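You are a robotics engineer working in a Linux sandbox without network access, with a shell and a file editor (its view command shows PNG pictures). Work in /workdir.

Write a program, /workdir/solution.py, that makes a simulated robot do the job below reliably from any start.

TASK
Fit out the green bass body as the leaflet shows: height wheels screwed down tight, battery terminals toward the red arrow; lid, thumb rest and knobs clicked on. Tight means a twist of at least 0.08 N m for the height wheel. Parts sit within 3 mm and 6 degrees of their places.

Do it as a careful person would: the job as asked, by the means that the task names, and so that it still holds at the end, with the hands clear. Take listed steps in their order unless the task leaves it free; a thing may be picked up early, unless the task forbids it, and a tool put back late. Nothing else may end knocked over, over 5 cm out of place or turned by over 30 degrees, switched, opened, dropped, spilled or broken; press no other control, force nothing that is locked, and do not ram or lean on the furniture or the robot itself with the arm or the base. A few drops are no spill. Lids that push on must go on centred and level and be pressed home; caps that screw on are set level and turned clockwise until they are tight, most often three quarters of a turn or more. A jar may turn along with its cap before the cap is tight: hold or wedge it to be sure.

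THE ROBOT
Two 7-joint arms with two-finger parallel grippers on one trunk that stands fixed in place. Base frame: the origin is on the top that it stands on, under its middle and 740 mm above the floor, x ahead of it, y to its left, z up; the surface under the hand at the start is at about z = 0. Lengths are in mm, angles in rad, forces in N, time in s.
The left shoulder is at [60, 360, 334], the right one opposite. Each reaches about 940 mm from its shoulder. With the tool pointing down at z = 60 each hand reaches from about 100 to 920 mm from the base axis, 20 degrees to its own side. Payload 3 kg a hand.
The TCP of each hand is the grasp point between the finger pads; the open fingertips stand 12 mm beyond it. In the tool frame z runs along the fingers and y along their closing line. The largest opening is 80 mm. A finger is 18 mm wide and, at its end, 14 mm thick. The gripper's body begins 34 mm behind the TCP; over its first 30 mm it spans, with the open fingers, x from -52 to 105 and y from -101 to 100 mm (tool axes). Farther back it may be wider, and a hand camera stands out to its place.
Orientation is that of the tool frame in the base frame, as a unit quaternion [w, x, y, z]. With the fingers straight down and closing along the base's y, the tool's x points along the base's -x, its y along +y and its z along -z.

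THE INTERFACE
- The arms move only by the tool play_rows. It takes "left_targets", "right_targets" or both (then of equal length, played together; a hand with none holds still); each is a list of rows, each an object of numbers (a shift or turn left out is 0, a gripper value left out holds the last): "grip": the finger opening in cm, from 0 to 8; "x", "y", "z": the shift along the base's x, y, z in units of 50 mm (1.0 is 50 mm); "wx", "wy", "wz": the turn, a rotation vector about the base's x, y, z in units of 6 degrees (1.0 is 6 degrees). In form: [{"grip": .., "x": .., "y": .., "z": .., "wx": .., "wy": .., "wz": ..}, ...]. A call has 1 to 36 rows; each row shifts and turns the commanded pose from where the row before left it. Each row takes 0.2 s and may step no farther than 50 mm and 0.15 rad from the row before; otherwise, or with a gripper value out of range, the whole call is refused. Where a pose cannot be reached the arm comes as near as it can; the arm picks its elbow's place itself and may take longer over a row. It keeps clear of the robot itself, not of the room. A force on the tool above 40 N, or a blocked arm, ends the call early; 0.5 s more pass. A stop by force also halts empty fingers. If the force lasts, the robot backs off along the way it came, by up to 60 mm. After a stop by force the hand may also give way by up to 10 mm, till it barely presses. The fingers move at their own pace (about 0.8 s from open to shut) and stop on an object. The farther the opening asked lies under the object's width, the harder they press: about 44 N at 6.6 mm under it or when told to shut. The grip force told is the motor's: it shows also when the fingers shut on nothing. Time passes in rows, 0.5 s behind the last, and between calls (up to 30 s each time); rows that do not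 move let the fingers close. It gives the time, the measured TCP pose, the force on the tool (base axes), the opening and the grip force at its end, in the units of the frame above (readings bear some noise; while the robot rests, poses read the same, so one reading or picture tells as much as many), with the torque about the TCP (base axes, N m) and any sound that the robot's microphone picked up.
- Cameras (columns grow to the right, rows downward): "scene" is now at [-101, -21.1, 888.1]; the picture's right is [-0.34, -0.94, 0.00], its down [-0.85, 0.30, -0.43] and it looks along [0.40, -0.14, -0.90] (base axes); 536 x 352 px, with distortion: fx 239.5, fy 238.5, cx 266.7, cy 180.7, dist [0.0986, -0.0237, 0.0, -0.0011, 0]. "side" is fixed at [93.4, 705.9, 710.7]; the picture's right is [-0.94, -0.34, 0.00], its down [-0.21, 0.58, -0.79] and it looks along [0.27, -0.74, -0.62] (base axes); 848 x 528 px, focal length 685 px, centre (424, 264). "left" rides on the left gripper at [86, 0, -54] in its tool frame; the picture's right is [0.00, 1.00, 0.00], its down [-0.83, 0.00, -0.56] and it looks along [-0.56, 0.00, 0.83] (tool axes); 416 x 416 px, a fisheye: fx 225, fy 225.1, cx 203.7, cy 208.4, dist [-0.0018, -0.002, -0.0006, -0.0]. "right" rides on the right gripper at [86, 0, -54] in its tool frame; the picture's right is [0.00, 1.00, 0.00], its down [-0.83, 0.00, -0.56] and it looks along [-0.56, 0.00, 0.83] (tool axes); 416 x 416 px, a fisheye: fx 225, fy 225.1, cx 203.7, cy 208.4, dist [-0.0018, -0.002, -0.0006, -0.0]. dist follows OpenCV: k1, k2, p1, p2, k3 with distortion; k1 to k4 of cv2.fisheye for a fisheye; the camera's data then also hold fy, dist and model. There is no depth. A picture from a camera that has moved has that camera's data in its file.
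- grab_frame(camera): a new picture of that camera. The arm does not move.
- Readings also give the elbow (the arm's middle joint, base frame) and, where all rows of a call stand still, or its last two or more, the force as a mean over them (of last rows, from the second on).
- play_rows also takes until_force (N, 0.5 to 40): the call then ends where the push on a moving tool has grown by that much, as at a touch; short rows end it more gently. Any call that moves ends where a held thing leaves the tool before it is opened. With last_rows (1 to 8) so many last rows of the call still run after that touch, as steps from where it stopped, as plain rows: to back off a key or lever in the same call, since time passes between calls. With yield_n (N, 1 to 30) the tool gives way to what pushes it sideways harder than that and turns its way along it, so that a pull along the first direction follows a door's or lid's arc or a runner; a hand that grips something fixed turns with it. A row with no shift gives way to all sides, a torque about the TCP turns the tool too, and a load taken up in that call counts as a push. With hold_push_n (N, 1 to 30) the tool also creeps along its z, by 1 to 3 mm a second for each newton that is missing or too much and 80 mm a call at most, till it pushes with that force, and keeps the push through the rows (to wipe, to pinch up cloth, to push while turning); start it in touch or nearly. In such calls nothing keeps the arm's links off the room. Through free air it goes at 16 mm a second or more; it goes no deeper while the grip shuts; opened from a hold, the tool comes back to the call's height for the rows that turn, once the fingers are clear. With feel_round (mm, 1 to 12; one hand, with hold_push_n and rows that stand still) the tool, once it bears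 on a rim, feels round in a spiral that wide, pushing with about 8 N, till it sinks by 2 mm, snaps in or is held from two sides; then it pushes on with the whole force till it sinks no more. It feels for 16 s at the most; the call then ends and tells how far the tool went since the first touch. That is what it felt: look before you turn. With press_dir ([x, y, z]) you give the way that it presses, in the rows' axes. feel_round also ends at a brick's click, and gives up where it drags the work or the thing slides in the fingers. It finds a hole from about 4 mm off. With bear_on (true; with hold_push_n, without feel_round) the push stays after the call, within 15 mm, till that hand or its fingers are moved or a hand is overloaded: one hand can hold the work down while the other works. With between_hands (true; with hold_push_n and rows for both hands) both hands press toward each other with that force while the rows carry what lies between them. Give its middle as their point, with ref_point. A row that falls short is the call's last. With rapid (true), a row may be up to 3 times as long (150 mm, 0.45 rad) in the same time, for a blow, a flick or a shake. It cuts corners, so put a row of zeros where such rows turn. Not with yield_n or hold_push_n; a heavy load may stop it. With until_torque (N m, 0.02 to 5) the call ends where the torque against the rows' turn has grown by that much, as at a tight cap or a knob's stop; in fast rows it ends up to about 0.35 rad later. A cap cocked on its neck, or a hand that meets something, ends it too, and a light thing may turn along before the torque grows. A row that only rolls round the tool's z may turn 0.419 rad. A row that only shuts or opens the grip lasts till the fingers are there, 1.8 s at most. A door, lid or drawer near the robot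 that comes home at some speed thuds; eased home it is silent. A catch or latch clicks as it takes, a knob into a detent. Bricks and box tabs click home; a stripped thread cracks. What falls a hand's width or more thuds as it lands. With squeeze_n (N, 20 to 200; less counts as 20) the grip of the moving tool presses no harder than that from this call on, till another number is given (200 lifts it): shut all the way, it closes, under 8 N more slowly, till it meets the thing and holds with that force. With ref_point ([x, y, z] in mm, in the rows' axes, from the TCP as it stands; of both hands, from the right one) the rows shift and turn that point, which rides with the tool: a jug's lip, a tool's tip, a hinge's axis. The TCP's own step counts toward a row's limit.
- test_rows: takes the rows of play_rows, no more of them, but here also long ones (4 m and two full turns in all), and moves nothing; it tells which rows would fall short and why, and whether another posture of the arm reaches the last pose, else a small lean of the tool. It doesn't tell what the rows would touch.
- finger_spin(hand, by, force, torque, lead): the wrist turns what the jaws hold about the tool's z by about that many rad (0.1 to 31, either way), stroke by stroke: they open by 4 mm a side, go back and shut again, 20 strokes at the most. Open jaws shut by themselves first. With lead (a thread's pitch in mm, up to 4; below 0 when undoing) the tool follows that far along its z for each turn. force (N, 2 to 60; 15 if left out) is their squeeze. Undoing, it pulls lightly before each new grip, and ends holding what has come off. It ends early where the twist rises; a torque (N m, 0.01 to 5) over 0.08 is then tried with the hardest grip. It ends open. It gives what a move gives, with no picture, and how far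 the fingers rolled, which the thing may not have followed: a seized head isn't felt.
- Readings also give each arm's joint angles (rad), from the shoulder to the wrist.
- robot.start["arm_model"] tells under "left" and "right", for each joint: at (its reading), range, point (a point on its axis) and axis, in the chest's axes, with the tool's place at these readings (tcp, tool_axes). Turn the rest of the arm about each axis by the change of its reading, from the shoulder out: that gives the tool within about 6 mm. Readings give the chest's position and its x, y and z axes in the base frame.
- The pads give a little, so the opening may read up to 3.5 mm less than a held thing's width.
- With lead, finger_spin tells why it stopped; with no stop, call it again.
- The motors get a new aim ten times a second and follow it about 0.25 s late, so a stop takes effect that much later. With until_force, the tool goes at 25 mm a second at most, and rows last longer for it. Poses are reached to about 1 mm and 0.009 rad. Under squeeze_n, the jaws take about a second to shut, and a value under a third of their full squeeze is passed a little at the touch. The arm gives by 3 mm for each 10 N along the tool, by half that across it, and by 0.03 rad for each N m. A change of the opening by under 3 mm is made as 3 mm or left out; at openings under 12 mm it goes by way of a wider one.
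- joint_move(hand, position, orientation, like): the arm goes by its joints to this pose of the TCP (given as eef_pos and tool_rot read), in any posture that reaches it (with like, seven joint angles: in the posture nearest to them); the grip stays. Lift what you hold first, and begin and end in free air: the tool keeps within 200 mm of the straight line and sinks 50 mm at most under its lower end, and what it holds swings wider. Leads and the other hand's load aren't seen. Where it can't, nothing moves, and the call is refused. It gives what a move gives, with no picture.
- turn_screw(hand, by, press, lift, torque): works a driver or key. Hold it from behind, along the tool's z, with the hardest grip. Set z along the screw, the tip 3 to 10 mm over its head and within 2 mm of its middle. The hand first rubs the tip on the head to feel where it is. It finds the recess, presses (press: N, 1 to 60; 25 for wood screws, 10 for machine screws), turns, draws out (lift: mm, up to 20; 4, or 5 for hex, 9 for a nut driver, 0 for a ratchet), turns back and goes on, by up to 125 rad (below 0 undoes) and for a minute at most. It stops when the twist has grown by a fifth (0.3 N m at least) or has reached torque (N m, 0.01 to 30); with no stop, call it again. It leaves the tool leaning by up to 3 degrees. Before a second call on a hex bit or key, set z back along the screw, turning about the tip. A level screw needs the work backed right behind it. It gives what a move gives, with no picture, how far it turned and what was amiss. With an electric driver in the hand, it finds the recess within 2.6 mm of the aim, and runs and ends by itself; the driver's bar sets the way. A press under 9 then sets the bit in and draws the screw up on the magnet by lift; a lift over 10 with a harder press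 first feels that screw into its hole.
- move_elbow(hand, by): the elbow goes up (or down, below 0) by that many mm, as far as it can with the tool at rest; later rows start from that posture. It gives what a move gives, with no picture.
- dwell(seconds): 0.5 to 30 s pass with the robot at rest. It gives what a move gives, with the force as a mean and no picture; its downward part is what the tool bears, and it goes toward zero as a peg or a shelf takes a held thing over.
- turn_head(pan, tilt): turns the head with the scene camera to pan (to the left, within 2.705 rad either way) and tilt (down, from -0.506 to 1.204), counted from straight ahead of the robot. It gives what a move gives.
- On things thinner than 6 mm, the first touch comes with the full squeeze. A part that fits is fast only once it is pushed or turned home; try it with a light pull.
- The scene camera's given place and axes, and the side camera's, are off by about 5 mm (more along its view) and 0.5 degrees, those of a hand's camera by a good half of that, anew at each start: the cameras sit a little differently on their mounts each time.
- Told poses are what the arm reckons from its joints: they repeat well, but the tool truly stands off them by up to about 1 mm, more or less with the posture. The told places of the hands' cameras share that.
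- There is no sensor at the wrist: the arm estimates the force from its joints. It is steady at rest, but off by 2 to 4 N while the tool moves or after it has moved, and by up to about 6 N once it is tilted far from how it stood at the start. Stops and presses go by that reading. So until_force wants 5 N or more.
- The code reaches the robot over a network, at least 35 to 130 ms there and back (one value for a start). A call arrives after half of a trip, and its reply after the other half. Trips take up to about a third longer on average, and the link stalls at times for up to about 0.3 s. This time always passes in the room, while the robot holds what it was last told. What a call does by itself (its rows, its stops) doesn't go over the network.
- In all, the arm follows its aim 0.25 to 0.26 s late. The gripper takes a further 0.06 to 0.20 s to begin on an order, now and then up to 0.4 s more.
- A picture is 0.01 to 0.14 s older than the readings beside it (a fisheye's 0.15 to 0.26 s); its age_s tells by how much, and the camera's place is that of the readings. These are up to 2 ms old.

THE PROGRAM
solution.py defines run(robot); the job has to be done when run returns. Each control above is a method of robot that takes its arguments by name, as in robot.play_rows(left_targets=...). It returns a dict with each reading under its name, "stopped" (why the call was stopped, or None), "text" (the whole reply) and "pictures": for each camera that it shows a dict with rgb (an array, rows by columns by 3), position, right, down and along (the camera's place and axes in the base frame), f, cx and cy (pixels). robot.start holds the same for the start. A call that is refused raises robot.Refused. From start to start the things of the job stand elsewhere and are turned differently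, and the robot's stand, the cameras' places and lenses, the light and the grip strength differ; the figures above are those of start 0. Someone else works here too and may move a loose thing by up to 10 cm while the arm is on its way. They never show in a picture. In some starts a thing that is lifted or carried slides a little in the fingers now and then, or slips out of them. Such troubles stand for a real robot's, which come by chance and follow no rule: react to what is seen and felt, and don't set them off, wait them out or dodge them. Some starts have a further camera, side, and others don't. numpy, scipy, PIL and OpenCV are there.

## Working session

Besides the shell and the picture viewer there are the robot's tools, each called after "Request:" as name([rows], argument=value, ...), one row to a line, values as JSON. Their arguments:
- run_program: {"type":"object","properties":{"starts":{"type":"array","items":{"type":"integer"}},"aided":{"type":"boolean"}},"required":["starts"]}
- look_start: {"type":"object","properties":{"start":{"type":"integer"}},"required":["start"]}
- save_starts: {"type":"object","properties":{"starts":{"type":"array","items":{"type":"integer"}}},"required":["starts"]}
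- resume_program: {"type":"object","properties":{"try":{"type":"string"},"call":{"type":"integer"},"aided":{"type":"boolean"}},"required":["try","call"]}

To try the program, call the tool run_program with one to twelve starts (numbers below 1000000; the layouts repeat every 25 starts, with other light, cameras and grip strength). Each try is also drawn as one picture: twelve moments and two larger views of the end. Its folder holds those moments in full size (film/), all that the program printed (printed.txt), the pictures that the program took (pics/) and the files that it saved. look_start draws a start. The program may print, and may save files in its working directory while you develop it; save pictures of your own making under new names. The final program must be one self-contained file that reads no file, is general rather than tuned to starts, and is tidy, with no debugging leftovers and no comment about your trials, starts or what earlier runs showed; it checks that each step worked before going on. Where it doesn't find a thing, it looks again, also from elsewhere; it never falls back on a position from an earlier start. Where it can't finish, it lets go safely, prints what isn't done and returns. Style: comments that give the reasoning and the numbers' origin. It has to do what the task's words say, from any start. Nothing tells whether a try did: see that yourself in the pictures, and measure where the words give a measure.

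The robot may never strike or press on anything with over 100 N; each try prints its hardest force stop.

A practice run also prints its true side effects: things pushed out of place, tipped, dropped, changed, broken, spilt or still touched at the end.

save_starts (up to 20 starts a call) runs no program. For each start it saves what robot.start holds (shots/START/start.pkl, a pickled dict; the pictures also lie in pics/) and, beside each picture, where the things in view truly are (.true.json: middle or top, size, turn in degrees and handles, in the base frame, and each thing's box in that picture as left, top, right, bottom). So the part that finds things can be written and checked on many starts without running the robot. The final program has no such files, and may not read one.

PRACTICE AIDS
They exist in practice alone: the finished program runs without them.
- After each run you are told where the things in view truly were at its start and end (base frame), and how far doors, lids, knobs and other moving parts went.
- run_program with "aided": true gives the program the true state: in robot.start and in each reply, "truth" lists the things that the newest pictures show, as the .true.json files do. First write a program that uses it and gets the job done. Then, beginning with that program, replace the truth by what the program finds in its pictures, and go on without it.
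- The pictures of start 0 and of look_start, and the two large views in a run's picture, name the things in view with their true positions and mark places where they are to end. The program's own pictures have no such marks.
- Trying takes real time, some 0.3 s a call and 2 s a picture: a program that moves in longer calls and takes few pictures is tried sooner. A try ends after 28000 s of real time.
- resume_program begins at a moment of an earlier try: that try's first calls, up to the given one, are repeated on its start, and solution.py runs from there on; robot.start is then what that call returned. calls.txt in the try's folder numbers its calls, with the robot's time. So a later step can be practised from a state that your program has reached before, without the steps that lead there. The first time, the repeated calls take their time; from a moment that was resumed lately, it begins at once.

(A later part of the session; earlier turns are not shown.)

```bash
cd /workdir/dev; cat src/00_head.py src/10_base.py src/15_parts.py; cat devtail.py
```

```text
from copy import copy
from functools import cached_property
from itertools import islice, product

import cv2
import numpy as np
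from scipy import fft
from scipy.sparse.csgraph import dijkstra
from scipy.spatial.distance import cdist
from scipy.spatial.transform import Rotation

HANDS = ("left", "right")
OTHER = {"left": "right", "right": "left"}
UP = np.array([0.0, 0.0, 1.0])


class Trouble(Exception):
    """A step did not work out; the text says which and how."""


class NoWay(Trouble):
    """An arm can't get to a pose; nothing has been touched."""


class Hopeless(Exception):
    """All that could be tried has been."""


# ---------------------------------------------------------------- frames

def dot(a, b):
    return (a * b).sum(-1)


def length(a):
    return np.sqrt(dot(a, a))


def unit(a):
    return a / np.maximum(length(a), 1e-9)[..., None]


def wrap(degrees, period=360.0):
    return (degrees + period / 2) % period - period / 2


def frame(place=(0, 0, 0), axes=None):
    F = np.eye(4)
    F[:3, 3] = place
    if axes is not None:
        F[:3, :3] = axes
    return F


def inverse(F):
    return frame(-F[:3, :3].T @ F[:3, 3], F[:3, :3].T)


def carry(F, points):
    """Points of the frame F, in the frame that F is given in."""
    return np.asarray(points, float) @ F[:3, :3].T + F[:3, 3]


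def turn(axis, degrees):
    return Rotation.from_euler(axis, degrees, degrees=True).as_matrix()


def lying(x, y, z, yaw=0.0):
    """The frame of a thing that lies level."""
    return frame((x, y, z), turn("z", yaw))


def yaw_of(F):
    """The heading of a level thing, or of a tool that points down."""
    return np.degrees(np.arctan2(-F[0, 1], F[1, 1]))


def tool_at(place, yaw, lean=0.0, roll=0.0):
    """A tool pose. The fingers point down and the camera looks toward yaw. lean swings the
    fingertips that way, about the closing line, which lowers the camera; roll tips that line."""
    return frame(place, turn("z", yaw) @ turn("y", -lean) @ turn("x", roll) @ np.diag([-1.0, 1, -1]))


def shifted(F, by):
    return frame(F[:3, 3] + by, F[:3, :3])


def alike(F, G, mm, degrees):
    """Whether two level frames differ by less than this shift and this turn."""
    return length((F - G)[:3, 3]) < mm and abs(yaw_of(inverse(F) @ G)) < degrees


def corner_gap(a, b):
    """The distance from the solid behind two faces that meet squarely, given the distances from these."""
    return np.hypot(np.maximum(a, 0), np.maximum(b, 0)) + np.minimum(np.maximum(a, b), 0)


def box_gap(points, low, high):
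    over = np.maximum(np.asarray(low, float) - points, points - np.asarray(high, float))
    return length(np.maximum(over, 0)) + np.minimum(over.max(-1), 0)


def carry_all(frames, points):
    return np.einsum("nij,mj->nmi", frames[:, :3, :3], points) + frames[:, None, :3, 3]


def nudged(F, step):
    """F after a shift (mm) and a turn (rad) in its own axes."""
    return F @ frame(step[:3], Rotation.from_rotvec(step[3:]).as_matrix())


# ---------------------------------------------------------------- cameras

# A hand's camera in its tool frame (columns: right, down, along), as the robot's data give it.
MOUNT = frame((86.2, 0, -54.1), np.array([[0, -0.8266, -0.5628], [1, 0, 0], [0, -0.5628, 0.8266]]))
FREE_VIEW = np.array([0, -np.sin(0.3), np.cos(0.3)])  # the middle of what the fingers leave free of its picture


class Shot:
    """A picture with its lens and with the pose that the robot tells for the camera."""

    def __init__(self, picture, hand=None, opening=80.0):
        self.hand, self.opening, self.screens = hand, opening, []
        self.rgb = np.asarray(picture["rgb"], np.float32)
        self.focal = np.array([picture["f"], picture.get("fy", picture["f"])])
        self.centre = np.array([picture["cx"], picture["cy"]])
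        self.dist = np.r_[picture.get("dist", []), np.zeros(5)]
        self.fisheye = picture.get("model") == "fisheye"
        u, _, vt = np.linalg.svd(np.array([picture[k] for k in ("right", "down", "along")], float).T)
        self.pose = frame(picture["position"], u @ vt)
        self.tool = self.pose @ inverse(MOUNT)

    def pixels(self, seen):
        """Where points given in the camera's axes show in the picture."""
        x, y, z = np.moveaxis(seen, -1, 0)
        k = self.dist
        if self.fisheye:
            r = np.hypot(x, y) + 1e-9
            t = np.arctan2(r, z)
            s = t * t
            gain = t * (1 + s * (k[0] + s * (k[1] + s * (k[2] + s * k[3])))) / r
            a, b = x * gain, y * gain
        else:
            a, b = x / np.maximum(z, 1), y / np.maximum(z, 1)
            s = np.minimum(a * a + b * b, 3)
            gain = 1 + s * (k[0] + s * (k[1] + s * k[4]))
            a, b = (a * gain + 2 * k[2] * a * b + k[3] * (s + 2 * a * a),
                    b * gain + 2 * k[3] * a * b + k[2] * (s + 2 * b * b))
        return np.stack([a, b], -1) * self.focal + self.centre

    def project(self, points):
        return self.pixels(carry(inverse(self.pose), points))

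    def colours(self, points):
        return sample(self.rgb, self.project(points))

    @property
    def eye(self):
        return self.pose[:3, 3]

    @property
    def aim(self):
        """The point of the table in the middle of what the fingers leave free."""
        ray = self.pose[:3, :3] @ FREE_VIEW
        return self.eye - ray * self.eye[2] / ray[2]

    def unscreened(self):
        """The same picture, with the held part counted as something to be seen."""
        shot = copy(self)
        shot.screens = []
        shot.clear = clear_pixels(shot)
        return shot

    @cached_property
    def clear(self):
        return clear_pixels(self)

    @cached_property
    def smooth(self):
        return cv2.GaussianBlur(np.log(self.rgb + 15), (0, 0), 0.7)


def sample(image, uv, method=cv2.INTER_LINEAR):
    grid = uv.astype(np.float32).reshape(-1, uv.shape[-2], 2)
    values = cv2.remap(image, grid, None, method)
    return values.reshape(uv.shape[:-1] + image.shape[2:])


def plane(xs, ys, z):
    """A level grid of points: rows go by x, columns by y."""
    X, Y = np.meshgrid(xs, ys, indexing="ij")
    return np.stack([X, Y, np.full(X.shape, float(z))], -1)


def in_view(seen):
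    """Whether points in a hand camera's axes lie in its picture, short of the fingers."""
    r = np.hypot(seen[..., 0], seen[..., 1]) + 1e-9
    angle = np.arctan2(r, seen[..., 2])
    across, along = seen[..., 0] / r * angle, seen[..., 1] / r * angle
    # The frame ends 0.9 rad off the axis, the lens at 1.05, and the fingertips stand 0.24 rad below
    # the axis; each is taken with a margin for the mount's play.
    return (angle < 1.0) & (np.abs(across) < 0.87) & (along > -0.89) & (along < 0.2)


# ---------------------------------------------------------------- the arms' kinematics

# Link lengths and joint ranges as robot.start["arm_model"] gives them. The left arm counts its
# four rolling joints the other way round.
SHOULDER = {"left": np.array([60.0, 360, 334]), "right": np.array([60.0, -360, 334])}
MIRROR = {"left": np.array([-1.0, 1, -1, 1, -1, 1, -1]), "right": np.ones(7)}
JOINT_MIN = np.array([-2.862, -1.728, -2.862, 0.105, -2.862, -0.576, -3.648])
JOINT_MAX = np.array([2.862, 1.728, 2.862, 3.037, 2.862, 3.124, 2.077])
UPPER_ARM, FOREARM, ELBOW_SET, WRIST_SET, WRIST_TO_TCP = 316.0, 384.0, 82.5, 88.0, 207.0


def spin(v, axis, angle):
    c, s = np.cos(angle)[..., None], np.sin(angle)[..., None]
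    return v * c + np.cross(axis, v) * s + axis * dot(axis, v)[..., None] * (1 - c)


def angle_about(a, b, axis):
    return np.arctan2(dot(np.cross(a, b), axis), dot(a, b))


def arm_shape(hand, joints):
    """For rows of joint angles: the tool frames, and the centres of the spheres of ARM_RADII."""
    q = (np.atleast_2d(joints) * MIRROR[hand]).T
    axis2 = np.stack([-np.sin(q[0]), np.cos(q[0]), 0 * q[0]], -1)
    upper = spin(UP + 0 * axis2, axis2, q[1])
    axis4 = spin(axis2, upper, q[2])
    fore = spin(upper, axis4, q[3])
    axis6 = spin(axis4, fore, q[4])
    z = spin(fore, axis6, q[5])
    out = np.cross(z, axis6)
    x = spin(-out, z, q[6])
    shoulder = SHOULDER[hand]
    elbow = shoulder + UPPER_ARM * upper + ELBOW_SET * np.cross(axis4, upper)
    wrist = elbow - ELBOW_SET * np.cross(axis4, fore) + FOREARM * fore
    flange = wrist + WRIST_SET * out
    tools = np.tile(np.eye(4), (len(z), 1, 1))
    tools[:, :3] = np.stack([x, np.cross(z, x), z, flange + WRIST_TO_TCP * z], -1)
    spheres = [shoulder + 70 * axis2, shoulder - 70 * axis2,
               shoulder + 100 * upper, shoulder + 180 * upper, shoulder + 260 * upper,
               elbow + 55 * axis4, elbow - 55 * axis4, wrist - 320 * fore, wrist - 250 * fore,
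               wrist - 180 * fore + 30 * axis6, wrist - 120 * fore + 70 * axis6,
               wrist - 60 * fore + 78 * axis6, wrist + 78 * axis6, wrist + 25 * axis6,
               wrist, flange - 45 * z, flange]
    return tools, np.stack(spheres, 1)


# Spheres that cover the links from the shoulder to the wrist, sized from pictures of the arms.
ARM_RADII = np.array([60, 60, 58, 58, 58, 58, 58, 56, 56, 50, 40, 42, 52, 52, 48, 47, 47.0])
LOWER_ARM = slice(9, None)


def postures(hand, tool, count=120):
    """All joint angles that give this tool pose, for `count` readings of the last joint."""
    x, z = tool[:3, 0], tool[:3, 2]
    q7 = np.linspace(-np.pi, np.pi, count, endpoint=False)
    out = spin(np.tile(-x, (count, 1)), z, -q7)
    axis6 = np.cross(out, z)
    reach = tool[:3, 3] - WRIST_TO_TCP * z - WRIST_SET * out - SHOULDER[hand]
    span, reach = length(reach), unit(reach)
    a, b = np.hypot(UPPER_ARM, ELBOW_SET), np.hypot(FOREARM, ELBOW_SET)
    kink_a, kink_b = np.arctan(ELBOW_SET / UPPER_ARM), np.arctan(ELBOW_SET / FOREARM)
    found = []
    with np.errstate(invalid="ignore", divide="ignore"):
        # The triangle of shoulder, elbow and wrist gives the elbow's bend and the angle between
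        # the forearm and the line of reach. The forearm also stands square to the sixth axis.
        q4 = np.pi - np.arccos((a * a + b * b - span ** 2) / (2 * a * b)) + kink_a + kink_b
        cone = np.arccos((b * b + span ** 2 - a * a) / (2 * b * span)) + kink_b
        side = np.cross(axis6, reach)
        swing = np.arccos(np.cos(cone) / length(side))
        side = unit(side)
        for way in (1, -1):
            fore = spin(np.cross(side, axis6), axis6, way * swing)
            axis4 = unit(np.cross(reach, fore))
            upper = spin(fore, axis4, -q4)
            for over in (1, -1):
                q1 = np.arctan2(over * upper[:, 1], over * upper[:, 0])
                axis2 = np.stack([-np.sin(q1), np.cos(q1), 0 * q1], -1)
                found.append(np.stack([q1, over * np.arccos(np.clip(upper[:, 2], -1, 1)),
                                       angle_about(axis2, axis4, upper), q4, angle_about(axis4, axis6, fore),
                                       angle_about(fore, z, axis6), q7], -1))
        q = np.concatenate(found) * MIRROR[hand]
        q[:, 6] -= 2 * np.pi * (q[:, 6] > JOINT_MAX[6])
        return q[((q > JOINT_MIN + 0.04) & (q < JOINT_MAX - 0.04)).all(1)]


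# ---------------------------------------------------------------- the parts and their seats

def rim(x, y, z, a, b, r, step=2.0):
    """Samples round a level a by b rectangle with corner radius r: point, tangent, outward normal."""
    half, samples = np.array([a / 2 - r, b / 2 - r, 0]), []
    for quarter, corner in enumerate(((1, 1, 0), (-1, 1, 0), (-1, -1, 0), (1, -1, 0))):
        count = int(round(2.4 * r / step))
        for part in (np.arange(count) + 0.5) / max(count, 1):
            normal = turn("z", 90 * (quarter + part))[:, 0]
            samples.append((half * corner + r * normal, np.cross(UP, normal), normal))
        normal, side = turn("z", 90 * (quarter + 1))[:, 0], 2 * half[quarter % 2]
        count = int(round(side / step))
        for part in (np.arange(count) + 0.5) / max(count, 1) - 0.5:
            tangent = np.cross(UP, normal)
            samples.append((normal * [a / 2, b / 2, 0] + part * side * tangent, tangent, normal))
    samples = np.array(samples)
    samples[:, 0] += (x, y, z)
    return samples


def solid(a, b, r, levels, x=0.0, y=0.0):
    """The corners of a convex solid: a rounded rectangle, drawn in by `inset` at each height."""
    steps = np.radians(np.linspace(0, 90, 7 if r > 2.5 else 3))
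    corners = []
    for z, inset in levels:
        radius = max(r - inset, 0.05)
        for sx, sy in ((1, 1), (-1, 1), (-1, -1), (1, -1)):
            corners += [(x + sx * (a / 2 - inset - radius + radius * np.cos(t)),
                         y + sy * (b / 2 - inset - radius + radius * np.sin(t)), z) for t in steps]
    return np.array(corners)


class Kind:
    """A sort of part. Its frame lies under its middle, with y along the line that the jaws close on.

    `levels` shape its solid and `marks` are the rims on its top. `colour` is the log ratio of its
    top to the wood round it (brightness, red to green, blue to green) and `spread` how far that
    varies with the light. `grip` is the TCP's height over its underside, chosen so that the
    fingertips stay clear of the table and, at its seat, of what lies beside it."""

    def __init__(self, name, count, size, radius, levels, marks, colour, spread, grip):
        self.name, self.count, self.size, self.radius = name, count, np.array(size, float), radius
        self.colour, self.spread, self.grip = np.array(colour), np.array(spread), grip
        self.height = self.size[2]
        self.round = 2 * radius >= size[0]
        self.corners = solid(size[0], size[1], radius, levels)
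        self.marks = np.concatenate([np.zeros((0, 3, 3))] + [rim(*mark) for mark in marks])
        self.shoulder = max(z for z, inset in levels if inset == 0)
        self.brim = rim(0, 0, self.shoulder, size[0], size[1], radius)
        self.top = np.concatenate([self.brim, self.marks])
        # The other ways that the part may lie after a fall are kinds of their own, its `rests`.
        self.upright, self.up, self.rests, self.hollow = self, UP, [self], None

    def add_rests(self, turns, hollow=None):
        """Adds the ways that the part lies after these turns. A `hollow` that shows dark tells them apart:
        it is given by points in it, points beside it, and the way that it faces."""
        self.hollow = hollow and [np.array(part, float) for part in hollow]
        for axis, degrees in turns:
            rest, axes, on_head = copy(self), turn(axis, degrees).round(), degrees == 180
            rest.size, rest.up, rest.round = np.abs(axes) @ self.size, axes[:, 2], self.round and on_head
            a, b, rest.height = rest.size
            move = frame(rest.height / 2 * UP, axes) @ frame(-self.height / 2 * UP)
            rest.corners, rest.radius = carry(move, self.corners), self.radius if on_head else 0.5
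            rest.shoulder = rest.height / 2 if self.round and not on_head else rest.height
            rest.top = rest.brim = rim(0, 0, rest.shoulder, a, b, rest.radius)
            rest.marks, rest.grip, rest.spread = self.marks[:0], 16, 1.4 * self.spread
            rest.hollow = hollow and [carry(move, hollow[0]), carry(move, hollow[1]), axes @ hollow[2]]
            self.rests.append(rest)


def bores(xs, inner, outer):
    """Holes in a part's underside, as a hollow: discs of points with the one radius, rings with the other."""
    ring = rim(0, 0, 0, 2, 2, 1, 1)[:, 0]
    return *(np.vstack([radius * ring + (x, 0, 0) for x in xs for radius in radii]) for radii in ((inner / 2, inner), [outer])), -UP


# Sizes and colours were measured with the hand cameras.
POCKETS = (-28.5, -9.5, 9.5, 28.5)
PAD = Kind("pad", 2, (82, 32, 11), 1.5, ((0, 0), (10.5, 0), (11, 0.5)), (),
           (0.44, -0.11, 0), (0.12, 0.03, 0.05), 16)
PICKUP = Kind("pickup", 2, (88.2, 37.7, 20), 4.5, ((0, 0), (19, 0), (19.5, 0.5)),
              [(x, y, 20, 7.5, 7.5, 3.75) for x in POCKETS for y in (-8, 8)],
              (-0.95, -0.11, 0.24), (0.45, 0.05, 0.09), 23)
WHEEL = Kind("height wheel", 2, (22.4, 22.4, 8), 11.2, ((0, 0), (7.5, 0), (8, 0.5)), [(0, 0, 8, 6.5, 6.5, 3.25)],
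             (0.33, -0.12, 0.22), (0.28, 0.045, 0.07), 13.5)
BRIDGE = Kind("bridge", 1, (112, 26, 11), 6.5, ((0, 0), (10.5, 0), (11, 0.5)),
              [(x, 0, 11, 6.6, 6.6, 3.3) for x in (-46, 46)] + [(x, 0, 11, 13.8, 16.8, 0.5) for x in POCKETS],
              (0.12, -0.1, 0.19), (0.33, 0.05, 0.08), 15)
SADDLE = Kind("saddle", 4, (13, 15.7, 15), 0.5, ((0, 0), (14.5, 0), (15, 0.5)), [(0, 0, 15, 1.9, 15, 0.1)],
              (0.14, 0.03, -0.35), (0.33, 0.09, 0.19), 19.5)
THUMB_REST = Kind("thumb rest", 1, (64, 15, 15.5), 4, ((0, 0), (15, 0), (15.5, 0.4)), (),
                  (-0.88, 0.28, 0.07), (0.27, 0.12, 0.11), 15)
TAILPIECE = Kind("tailpiece", 1, (98.4, 19, 14), 8, ((0, 0), (12.8, 0), (14, 1.2)),
                 [(x, 0, 14, 8.5, 8.5, 4.25) for x in (-39, 39)], (0.16, 0.06, -0.45), (0.32, 0.08, 0.17), 15.5)
BATTERY = Kind("battery", 1, (45, 26, 17), 2, ((0, 0), (15.5, 0), (17, 0.7)), (),
               (-0.17, -0.55, -0.03), (0.2, 0.27, 0.11), 20.5)
LID = Kind("lid", 1, (66, 38, 14), 1.3, ((0, 1), (1.5, 0), (3, 0), (3.5, 0.5)), (), (-1.3, -0.14, 0.3), (0.35, 0.04, 0.07), 17)
KNOB = (2, (19.4, 19.4, 18), 9.7, ((0, 0), (15, 0), (17, 3), (18, 7)), [(0, 0, 15, 19.4, 19.4, 9.7)])
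BLACK_KNOB = Kind("black knob", *KNOB, (-1.65, -0.09, 0.25), (0.33, 0.065, 0.11), 15.5)
CHROME_KNOB = Kind("chrome knob", *KNOB, (0.2, -0.07, 0.1), (0.17, 0.035, 0.05), 15.5)
KINDS = (PAD, PICKUP, WHEEL, BRIDGE, SADDLE, THUMB_REST, TAILPIECE, BATTERY, LID, BLACK_KNOB, CHROME_KNOB)

# The flat, long parts come to rest as they were. The battery is the same on both faces.
SADDLE.add_rests((("y", 90), ("x", 90), ("y", 180)), ([(0, y, 15) for y in range(-5, 6)],
                                                      [(x, y, 15) for x in (-3.5, 3.5) for y in range(-5, 6)], UP))
THUMB_REST.add_rests((("x", 90), ("x", 180)), bores((-20, 20), 1.2, 4.5))
BLACK_KNOB.add_rests((("y", 90), ("y", 180)), bores([0], 2.2, 6))
CHROME_KNOB.add_rests((("y", 90), ("y", 180)), bores([0], 2.2, 6))
BATTERY.add_rests([("x", 90)])
WHEEL.add_rests((("y", 90), ("y", 180)), bores([0], 2.2, 7))
# A wheel's thread takes from one side only, but no picture tells which, so this rest is not looked for.
WHEEL_ON_HEAD = WHEEL.rests.pop()
# On its rim, its faces mirror the table. What shows is the band of knurl on top, with the lines across it.
WHEEL.rests[1].top = np.concatenate([rim(0, y, 21, 7, 1.5, 0.01, 2.3) for y in (-6, -3, 0, 3, 6)] + [rim(0, 0, 21, 8, 14, 0.01)])


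class Thing:
    """One part and where it is. While it is held, `in_hand` is its frame in the tool's; once it is
    fitted, `seat` is its frame in the body's."""

    def __init__(self, kind, pose):
        self.kind, self.pose, self.in_hand, self.seat = kind, pose, None, None
        self.moves = 0  # how often it has been set down
        self.top = None  # where its top points, in the tool's frame or the base's; known from its grip till it slips
        self.fell = False  # whether it has yet to be seen upright on the table since a fall

    @property
    def place(self):
        return self.pose[:3, 3]

    @property
    def on_body(self):
        return self.place[2] > 20

    def gap(self, points):
        a, b, height = self.kind.size
        p, r = carry(inverse(self.pose), points), self.kind.radius
        beside = corner_gap(np.abs(p[..., 0]) - a / 2 + r, np.abs(p[..., 1]) - b / 2 + r) - r
        return corner_gap(beside, p[..., 2] - height)

    def footprint(self):
        a, b, _ = self.kind.size
        return carry(self.pose, np.vstack([rim(0, 0, 2, a, b, self.kind.radius, 4)[:, 0], (0, 0, 2)]))

    def spheres(self):
        a, b, _ = self.kind.size
        floor = [(x, y, 3) for x in np.linspace(3 - a / 2, a / 2 - 3, int(a / 12) + 2) for y in (3 - b / 2, b / 2 - 3)]
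        return np.c_[carry(self.in_hand, floor), np.full(len(floor), 3.0)]


# The bass body, measured with the hand cameras. Its frame has the origin on the table under the
# middle between the pickup cavities, x toward the leaflet and y toward the tail.
# Cavities: x, y and size. Pins: x, y, diameter and height.
BODY_TOP = 45.0
BODY_OUTLINE = ((-153, 95), (-146, 140), (-123, 180), (-85, 207), (-30, 214), (30, 214), (85, 207), (123, 180),
                (146, 140), (153, 95), (143, 45), (117, -10), (116, -45), (134, -110), (133, -180), (110, -228),
                (80, -228), (30, -186), (-95, -188), (-120, -175), (-128, -130), (-114, -45), (-117, -10), (-143, 45))
CAVITIES = ((0, 51, 90.0, 39.1), (0, -51, 90.0, 39.1), (104.1, 104, 28.2, 56.5))
NECK_POCKET = (0, -146.1, 60.6, 70.3)
POSTS = ((46, 121.1, 6, 22), (-46, 121.1, 6, 22))
STUDS = ((39, 177.3, 7.5, 15), (-39, 177.3, 7.5, 15))
THUMB_PINS = ((78, 19, 4.3, 8), (78, -21, 4.3, 8))
SHAFTS = ((-98, 157, 5.8, 12.7), (-120, 114, 5.8, 12.7), (-116, 67, 5.8, 12.7), (-95, 24, 5.8, 12.7))
PINS = POSTS + STUDS + THUMB_PINS + SHAFTS


# ================================================================ development only
import os, pickle, time, json, sys, traceback
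cv2.setNumThreads(1)
np.set_printoptions(precision=2, suppress=True, linewidth=190)
_LOG = {}
_print = print
def _fmt(a):
    if isinstance(a, (float, np.floating)): return f"{a:.2f}"
    return str(a)
def note(*a):
    if 'f' in _LOG: _print(f"[{_LOG['spy'].n} t={_LOG['spy'].t:.0f} s{_LOG.get('k',0)}]", *map(_fmt, a), file=_LOG['f'], flush=True)
def print(*a, **k):
    note("!!", *a); _LOG.setdefault('out', []).append(' '.join(map(str, a)))
class _Spy:
    def __init__(s, robot):
        s._r = robot; s.start = robot.start; s.Refused = robot.Refused; s.n = 0; s.t = 0; s.log = open('spy.txt', 'w'); s.truth = None
    def __getattr__(s, name):
        f = getattr(s._r, name)
        def g(**k):
            short = {a: (f'{len(b)} rows {json.dumps({x: round(y, 3) for x, y in b[0].items() if abs(y) > 1e-4})}' if a.endswith('_targets') else (np.round(b, 2).tolist() if isinstance(b, (list, tuple, float)) else b)) for a, b in k.items()}
            s.n += 1
            try: r = f(**k)
            except s.Refused as e:
                _print(s.n, 'REFUSED', name, short, e, file=s.log, flush=True); note('REFUSED', name, str(e)[:100]); raise
            s.truth = r.get('truth') or s.truth
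            h = k.get('hand') or k.get('camera') or ('left' if 'left_targets' in k else 'right')
            info = ''
            if h in ('left', 'right') and h + '_eef_pos' in r:
                info = f"pos {r[h+'_eef_pos']} F {r[h+'_wrist_force']} w {r[h+'_gripper_width']} g {r[h+'_grasp_force']}"
                if 'like' in k: info += f" dq {np.abs(np.array(k['like'])-r[h+'_joint angles']).max():.2f}"
            extra = ' | '.join(l for l in r.get('text', '').split('\n') if l and not l.startswith(('time_s', 'left_', 'right_', 'chest', 'head pan', 'truth')))
            s.t = r.get('time_s', s.t)
            _print(f"{s.n} t={s.t} {name} {short} -> {info} {extra if name != 'grab_frame' else ''}", file=s.log, flush=True)
            if r.get('stopped') and 'until_force' not in k and name != 'finger_spin' or 'thud' in extra: note('STOP', name, extra[:300])
            return r
        return g
_run, _look, _fit, _approach = run, Arms.look, Job.fit, Job.approach
def _look2(self, camera):
    shot = _look(self, camera); _LOG['k'] = _LOG.get('k', 0) + 1
    if 'f' in _LOG:
        d = dict(shot.__dict__); d['rgb'] = shot.rgb.astype(np.uint8); load = self.load.get(camera)
        pickle.dump(dict(shot=d, n=_LOG['spy'].n, load=load and (load.kind.name, load.in_hand), truth=_LOG['spy'].truth, body=self.room.body, leaflet=self.room.leaflet,
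                         things=[(t.kind.name, t.pose, t.seat, t.kind.upright.rests.index(t.kind) if t.kind in t.kind.upright.rests else 0) for t in self.room.things if t.in_hand is None]), open(f"shots/{_LOG['k']}.pkl", 'wb'))
        if load and _LOG['spy'].truth:
            T = shot.tool @ load.in_hand; c = carry(T, (0, 0, load.kind.height / 2))
            t = min(_LOG['spy'].truth, key=lambda t: length(t['centre'] - c)); d = (t['centre'] - c) @ shot.tool[:3, :3]
            if length(d) < 25 and (length(d) > 2.2 or t['tilt'] > 1): note('TRUE-IN-HAND', t['name'], d, 'tilt', t['tilt'])
    return shot
Arms.look = _look2
def _fit2(self, seat):
    note('==', SEATS.index(seat), seat.kind.name, 'things', len(self.room.things))
    if 'f' in _LOG:
        pickle.dump(dict(body=self.survey.body, room=self.room.body, leaflet=self.room.leaflet, mount=self.arms.mount, bias=self.arms.bias, wood=self.arms.wood, n=_LOG['spy'].n,
                         things=[(t.kind.name, t.pose, t.seat) for t in self.room.things]), open(f"state{SEATS.index(seat)}.pkl", 'wb'))
    try: return _fit(self, seat)
    finally: _LOG['done'] = len(SEATS) - len(self.todo)
Job.fit = _fit2
def _approach2(self, plan):
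    T = plan.way[-1]
    note('plan', plan.thing.kind.name, plan.thing.place[:2].round(), plan.hand, 'plain' if plan.hold.plain else 'tip' if plan.hold.release is not None else 'awkward' if plan.drag is None else f'drag {plan.drag.round()}',
         f"cost {plan.cost:.1f} yaw {yaw_of(T):.0f} lean {np.degrees(np.arcsin(-T[2,0])):.0f} open {plan.hold.opening:.0f}")
    return _approach(self, plan)
Job.approach = _approach2
_inspect = Survey.inspect
def _inspect2(self, kind, place, span):
    k0 = _LOG.get('k', 0); R = _inspect(self, kind, place, span); r = R[1] if R[0] > DOUBTFUL else None
    if 'f' in _LOG:
        true = None
        if _LOG['spy'].truth:
            known = [t.place for t in self.room.things if t.in_hand is None]
            free = [t for t in _LOG['spy'].truth if not any(length((t['centre'] - p)[:2]) < 5 and abs(t['centre'][2] - p[2]) < 12 for p in known) and max(t['size']) < 130]
            true = min(free, key=lambda t: length((t['centre'] - np.array(place))[:2]), default=None)
        note('TRUE', true and (true['name'], np.array(true['centre']), 'yaw', true['yaw'], 'tilt', true['tilt']), 'FOUND', R[0], r and (r.kind.up, carry(r.pose, r.kind.height / 2 * UP), round(yaw_of(r.pose))))
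        _LOG.setdefault('insp', []).append(dict(kind=kind.name, place=place, span=span, shots=list(range(k0 + 1, _LOG['k'] + 1)), true=true, found=r and (kind.rests.index(r.kind), r.pose)))
        pickle.dump(_LOG['insp'], open('inspections.pkl', 'wb'))
    return R
Survey.inspect = _inspect2
def run(robot):
    os.makedirs('shots', exist_ok=True)
    _LOG.update(f=open('notes.txt', 'w'), spy=_Spy(robot)); t0 = time.time()
    try:
        globals().get('_experiment', _run)(_LOG['spy'])
    except Exception:
        note(traceback.format_exc()); _print(traceback.format_exc()[-600:])
    _print('done', _LOG.get('done'), 'troubles', len(_LOG.get('out', [])), 'sim', _LOG['spy'].t, 'real', round(time.time() - t0), [o[:70] for o in _LOG.get('out', [])[-2:]])
```

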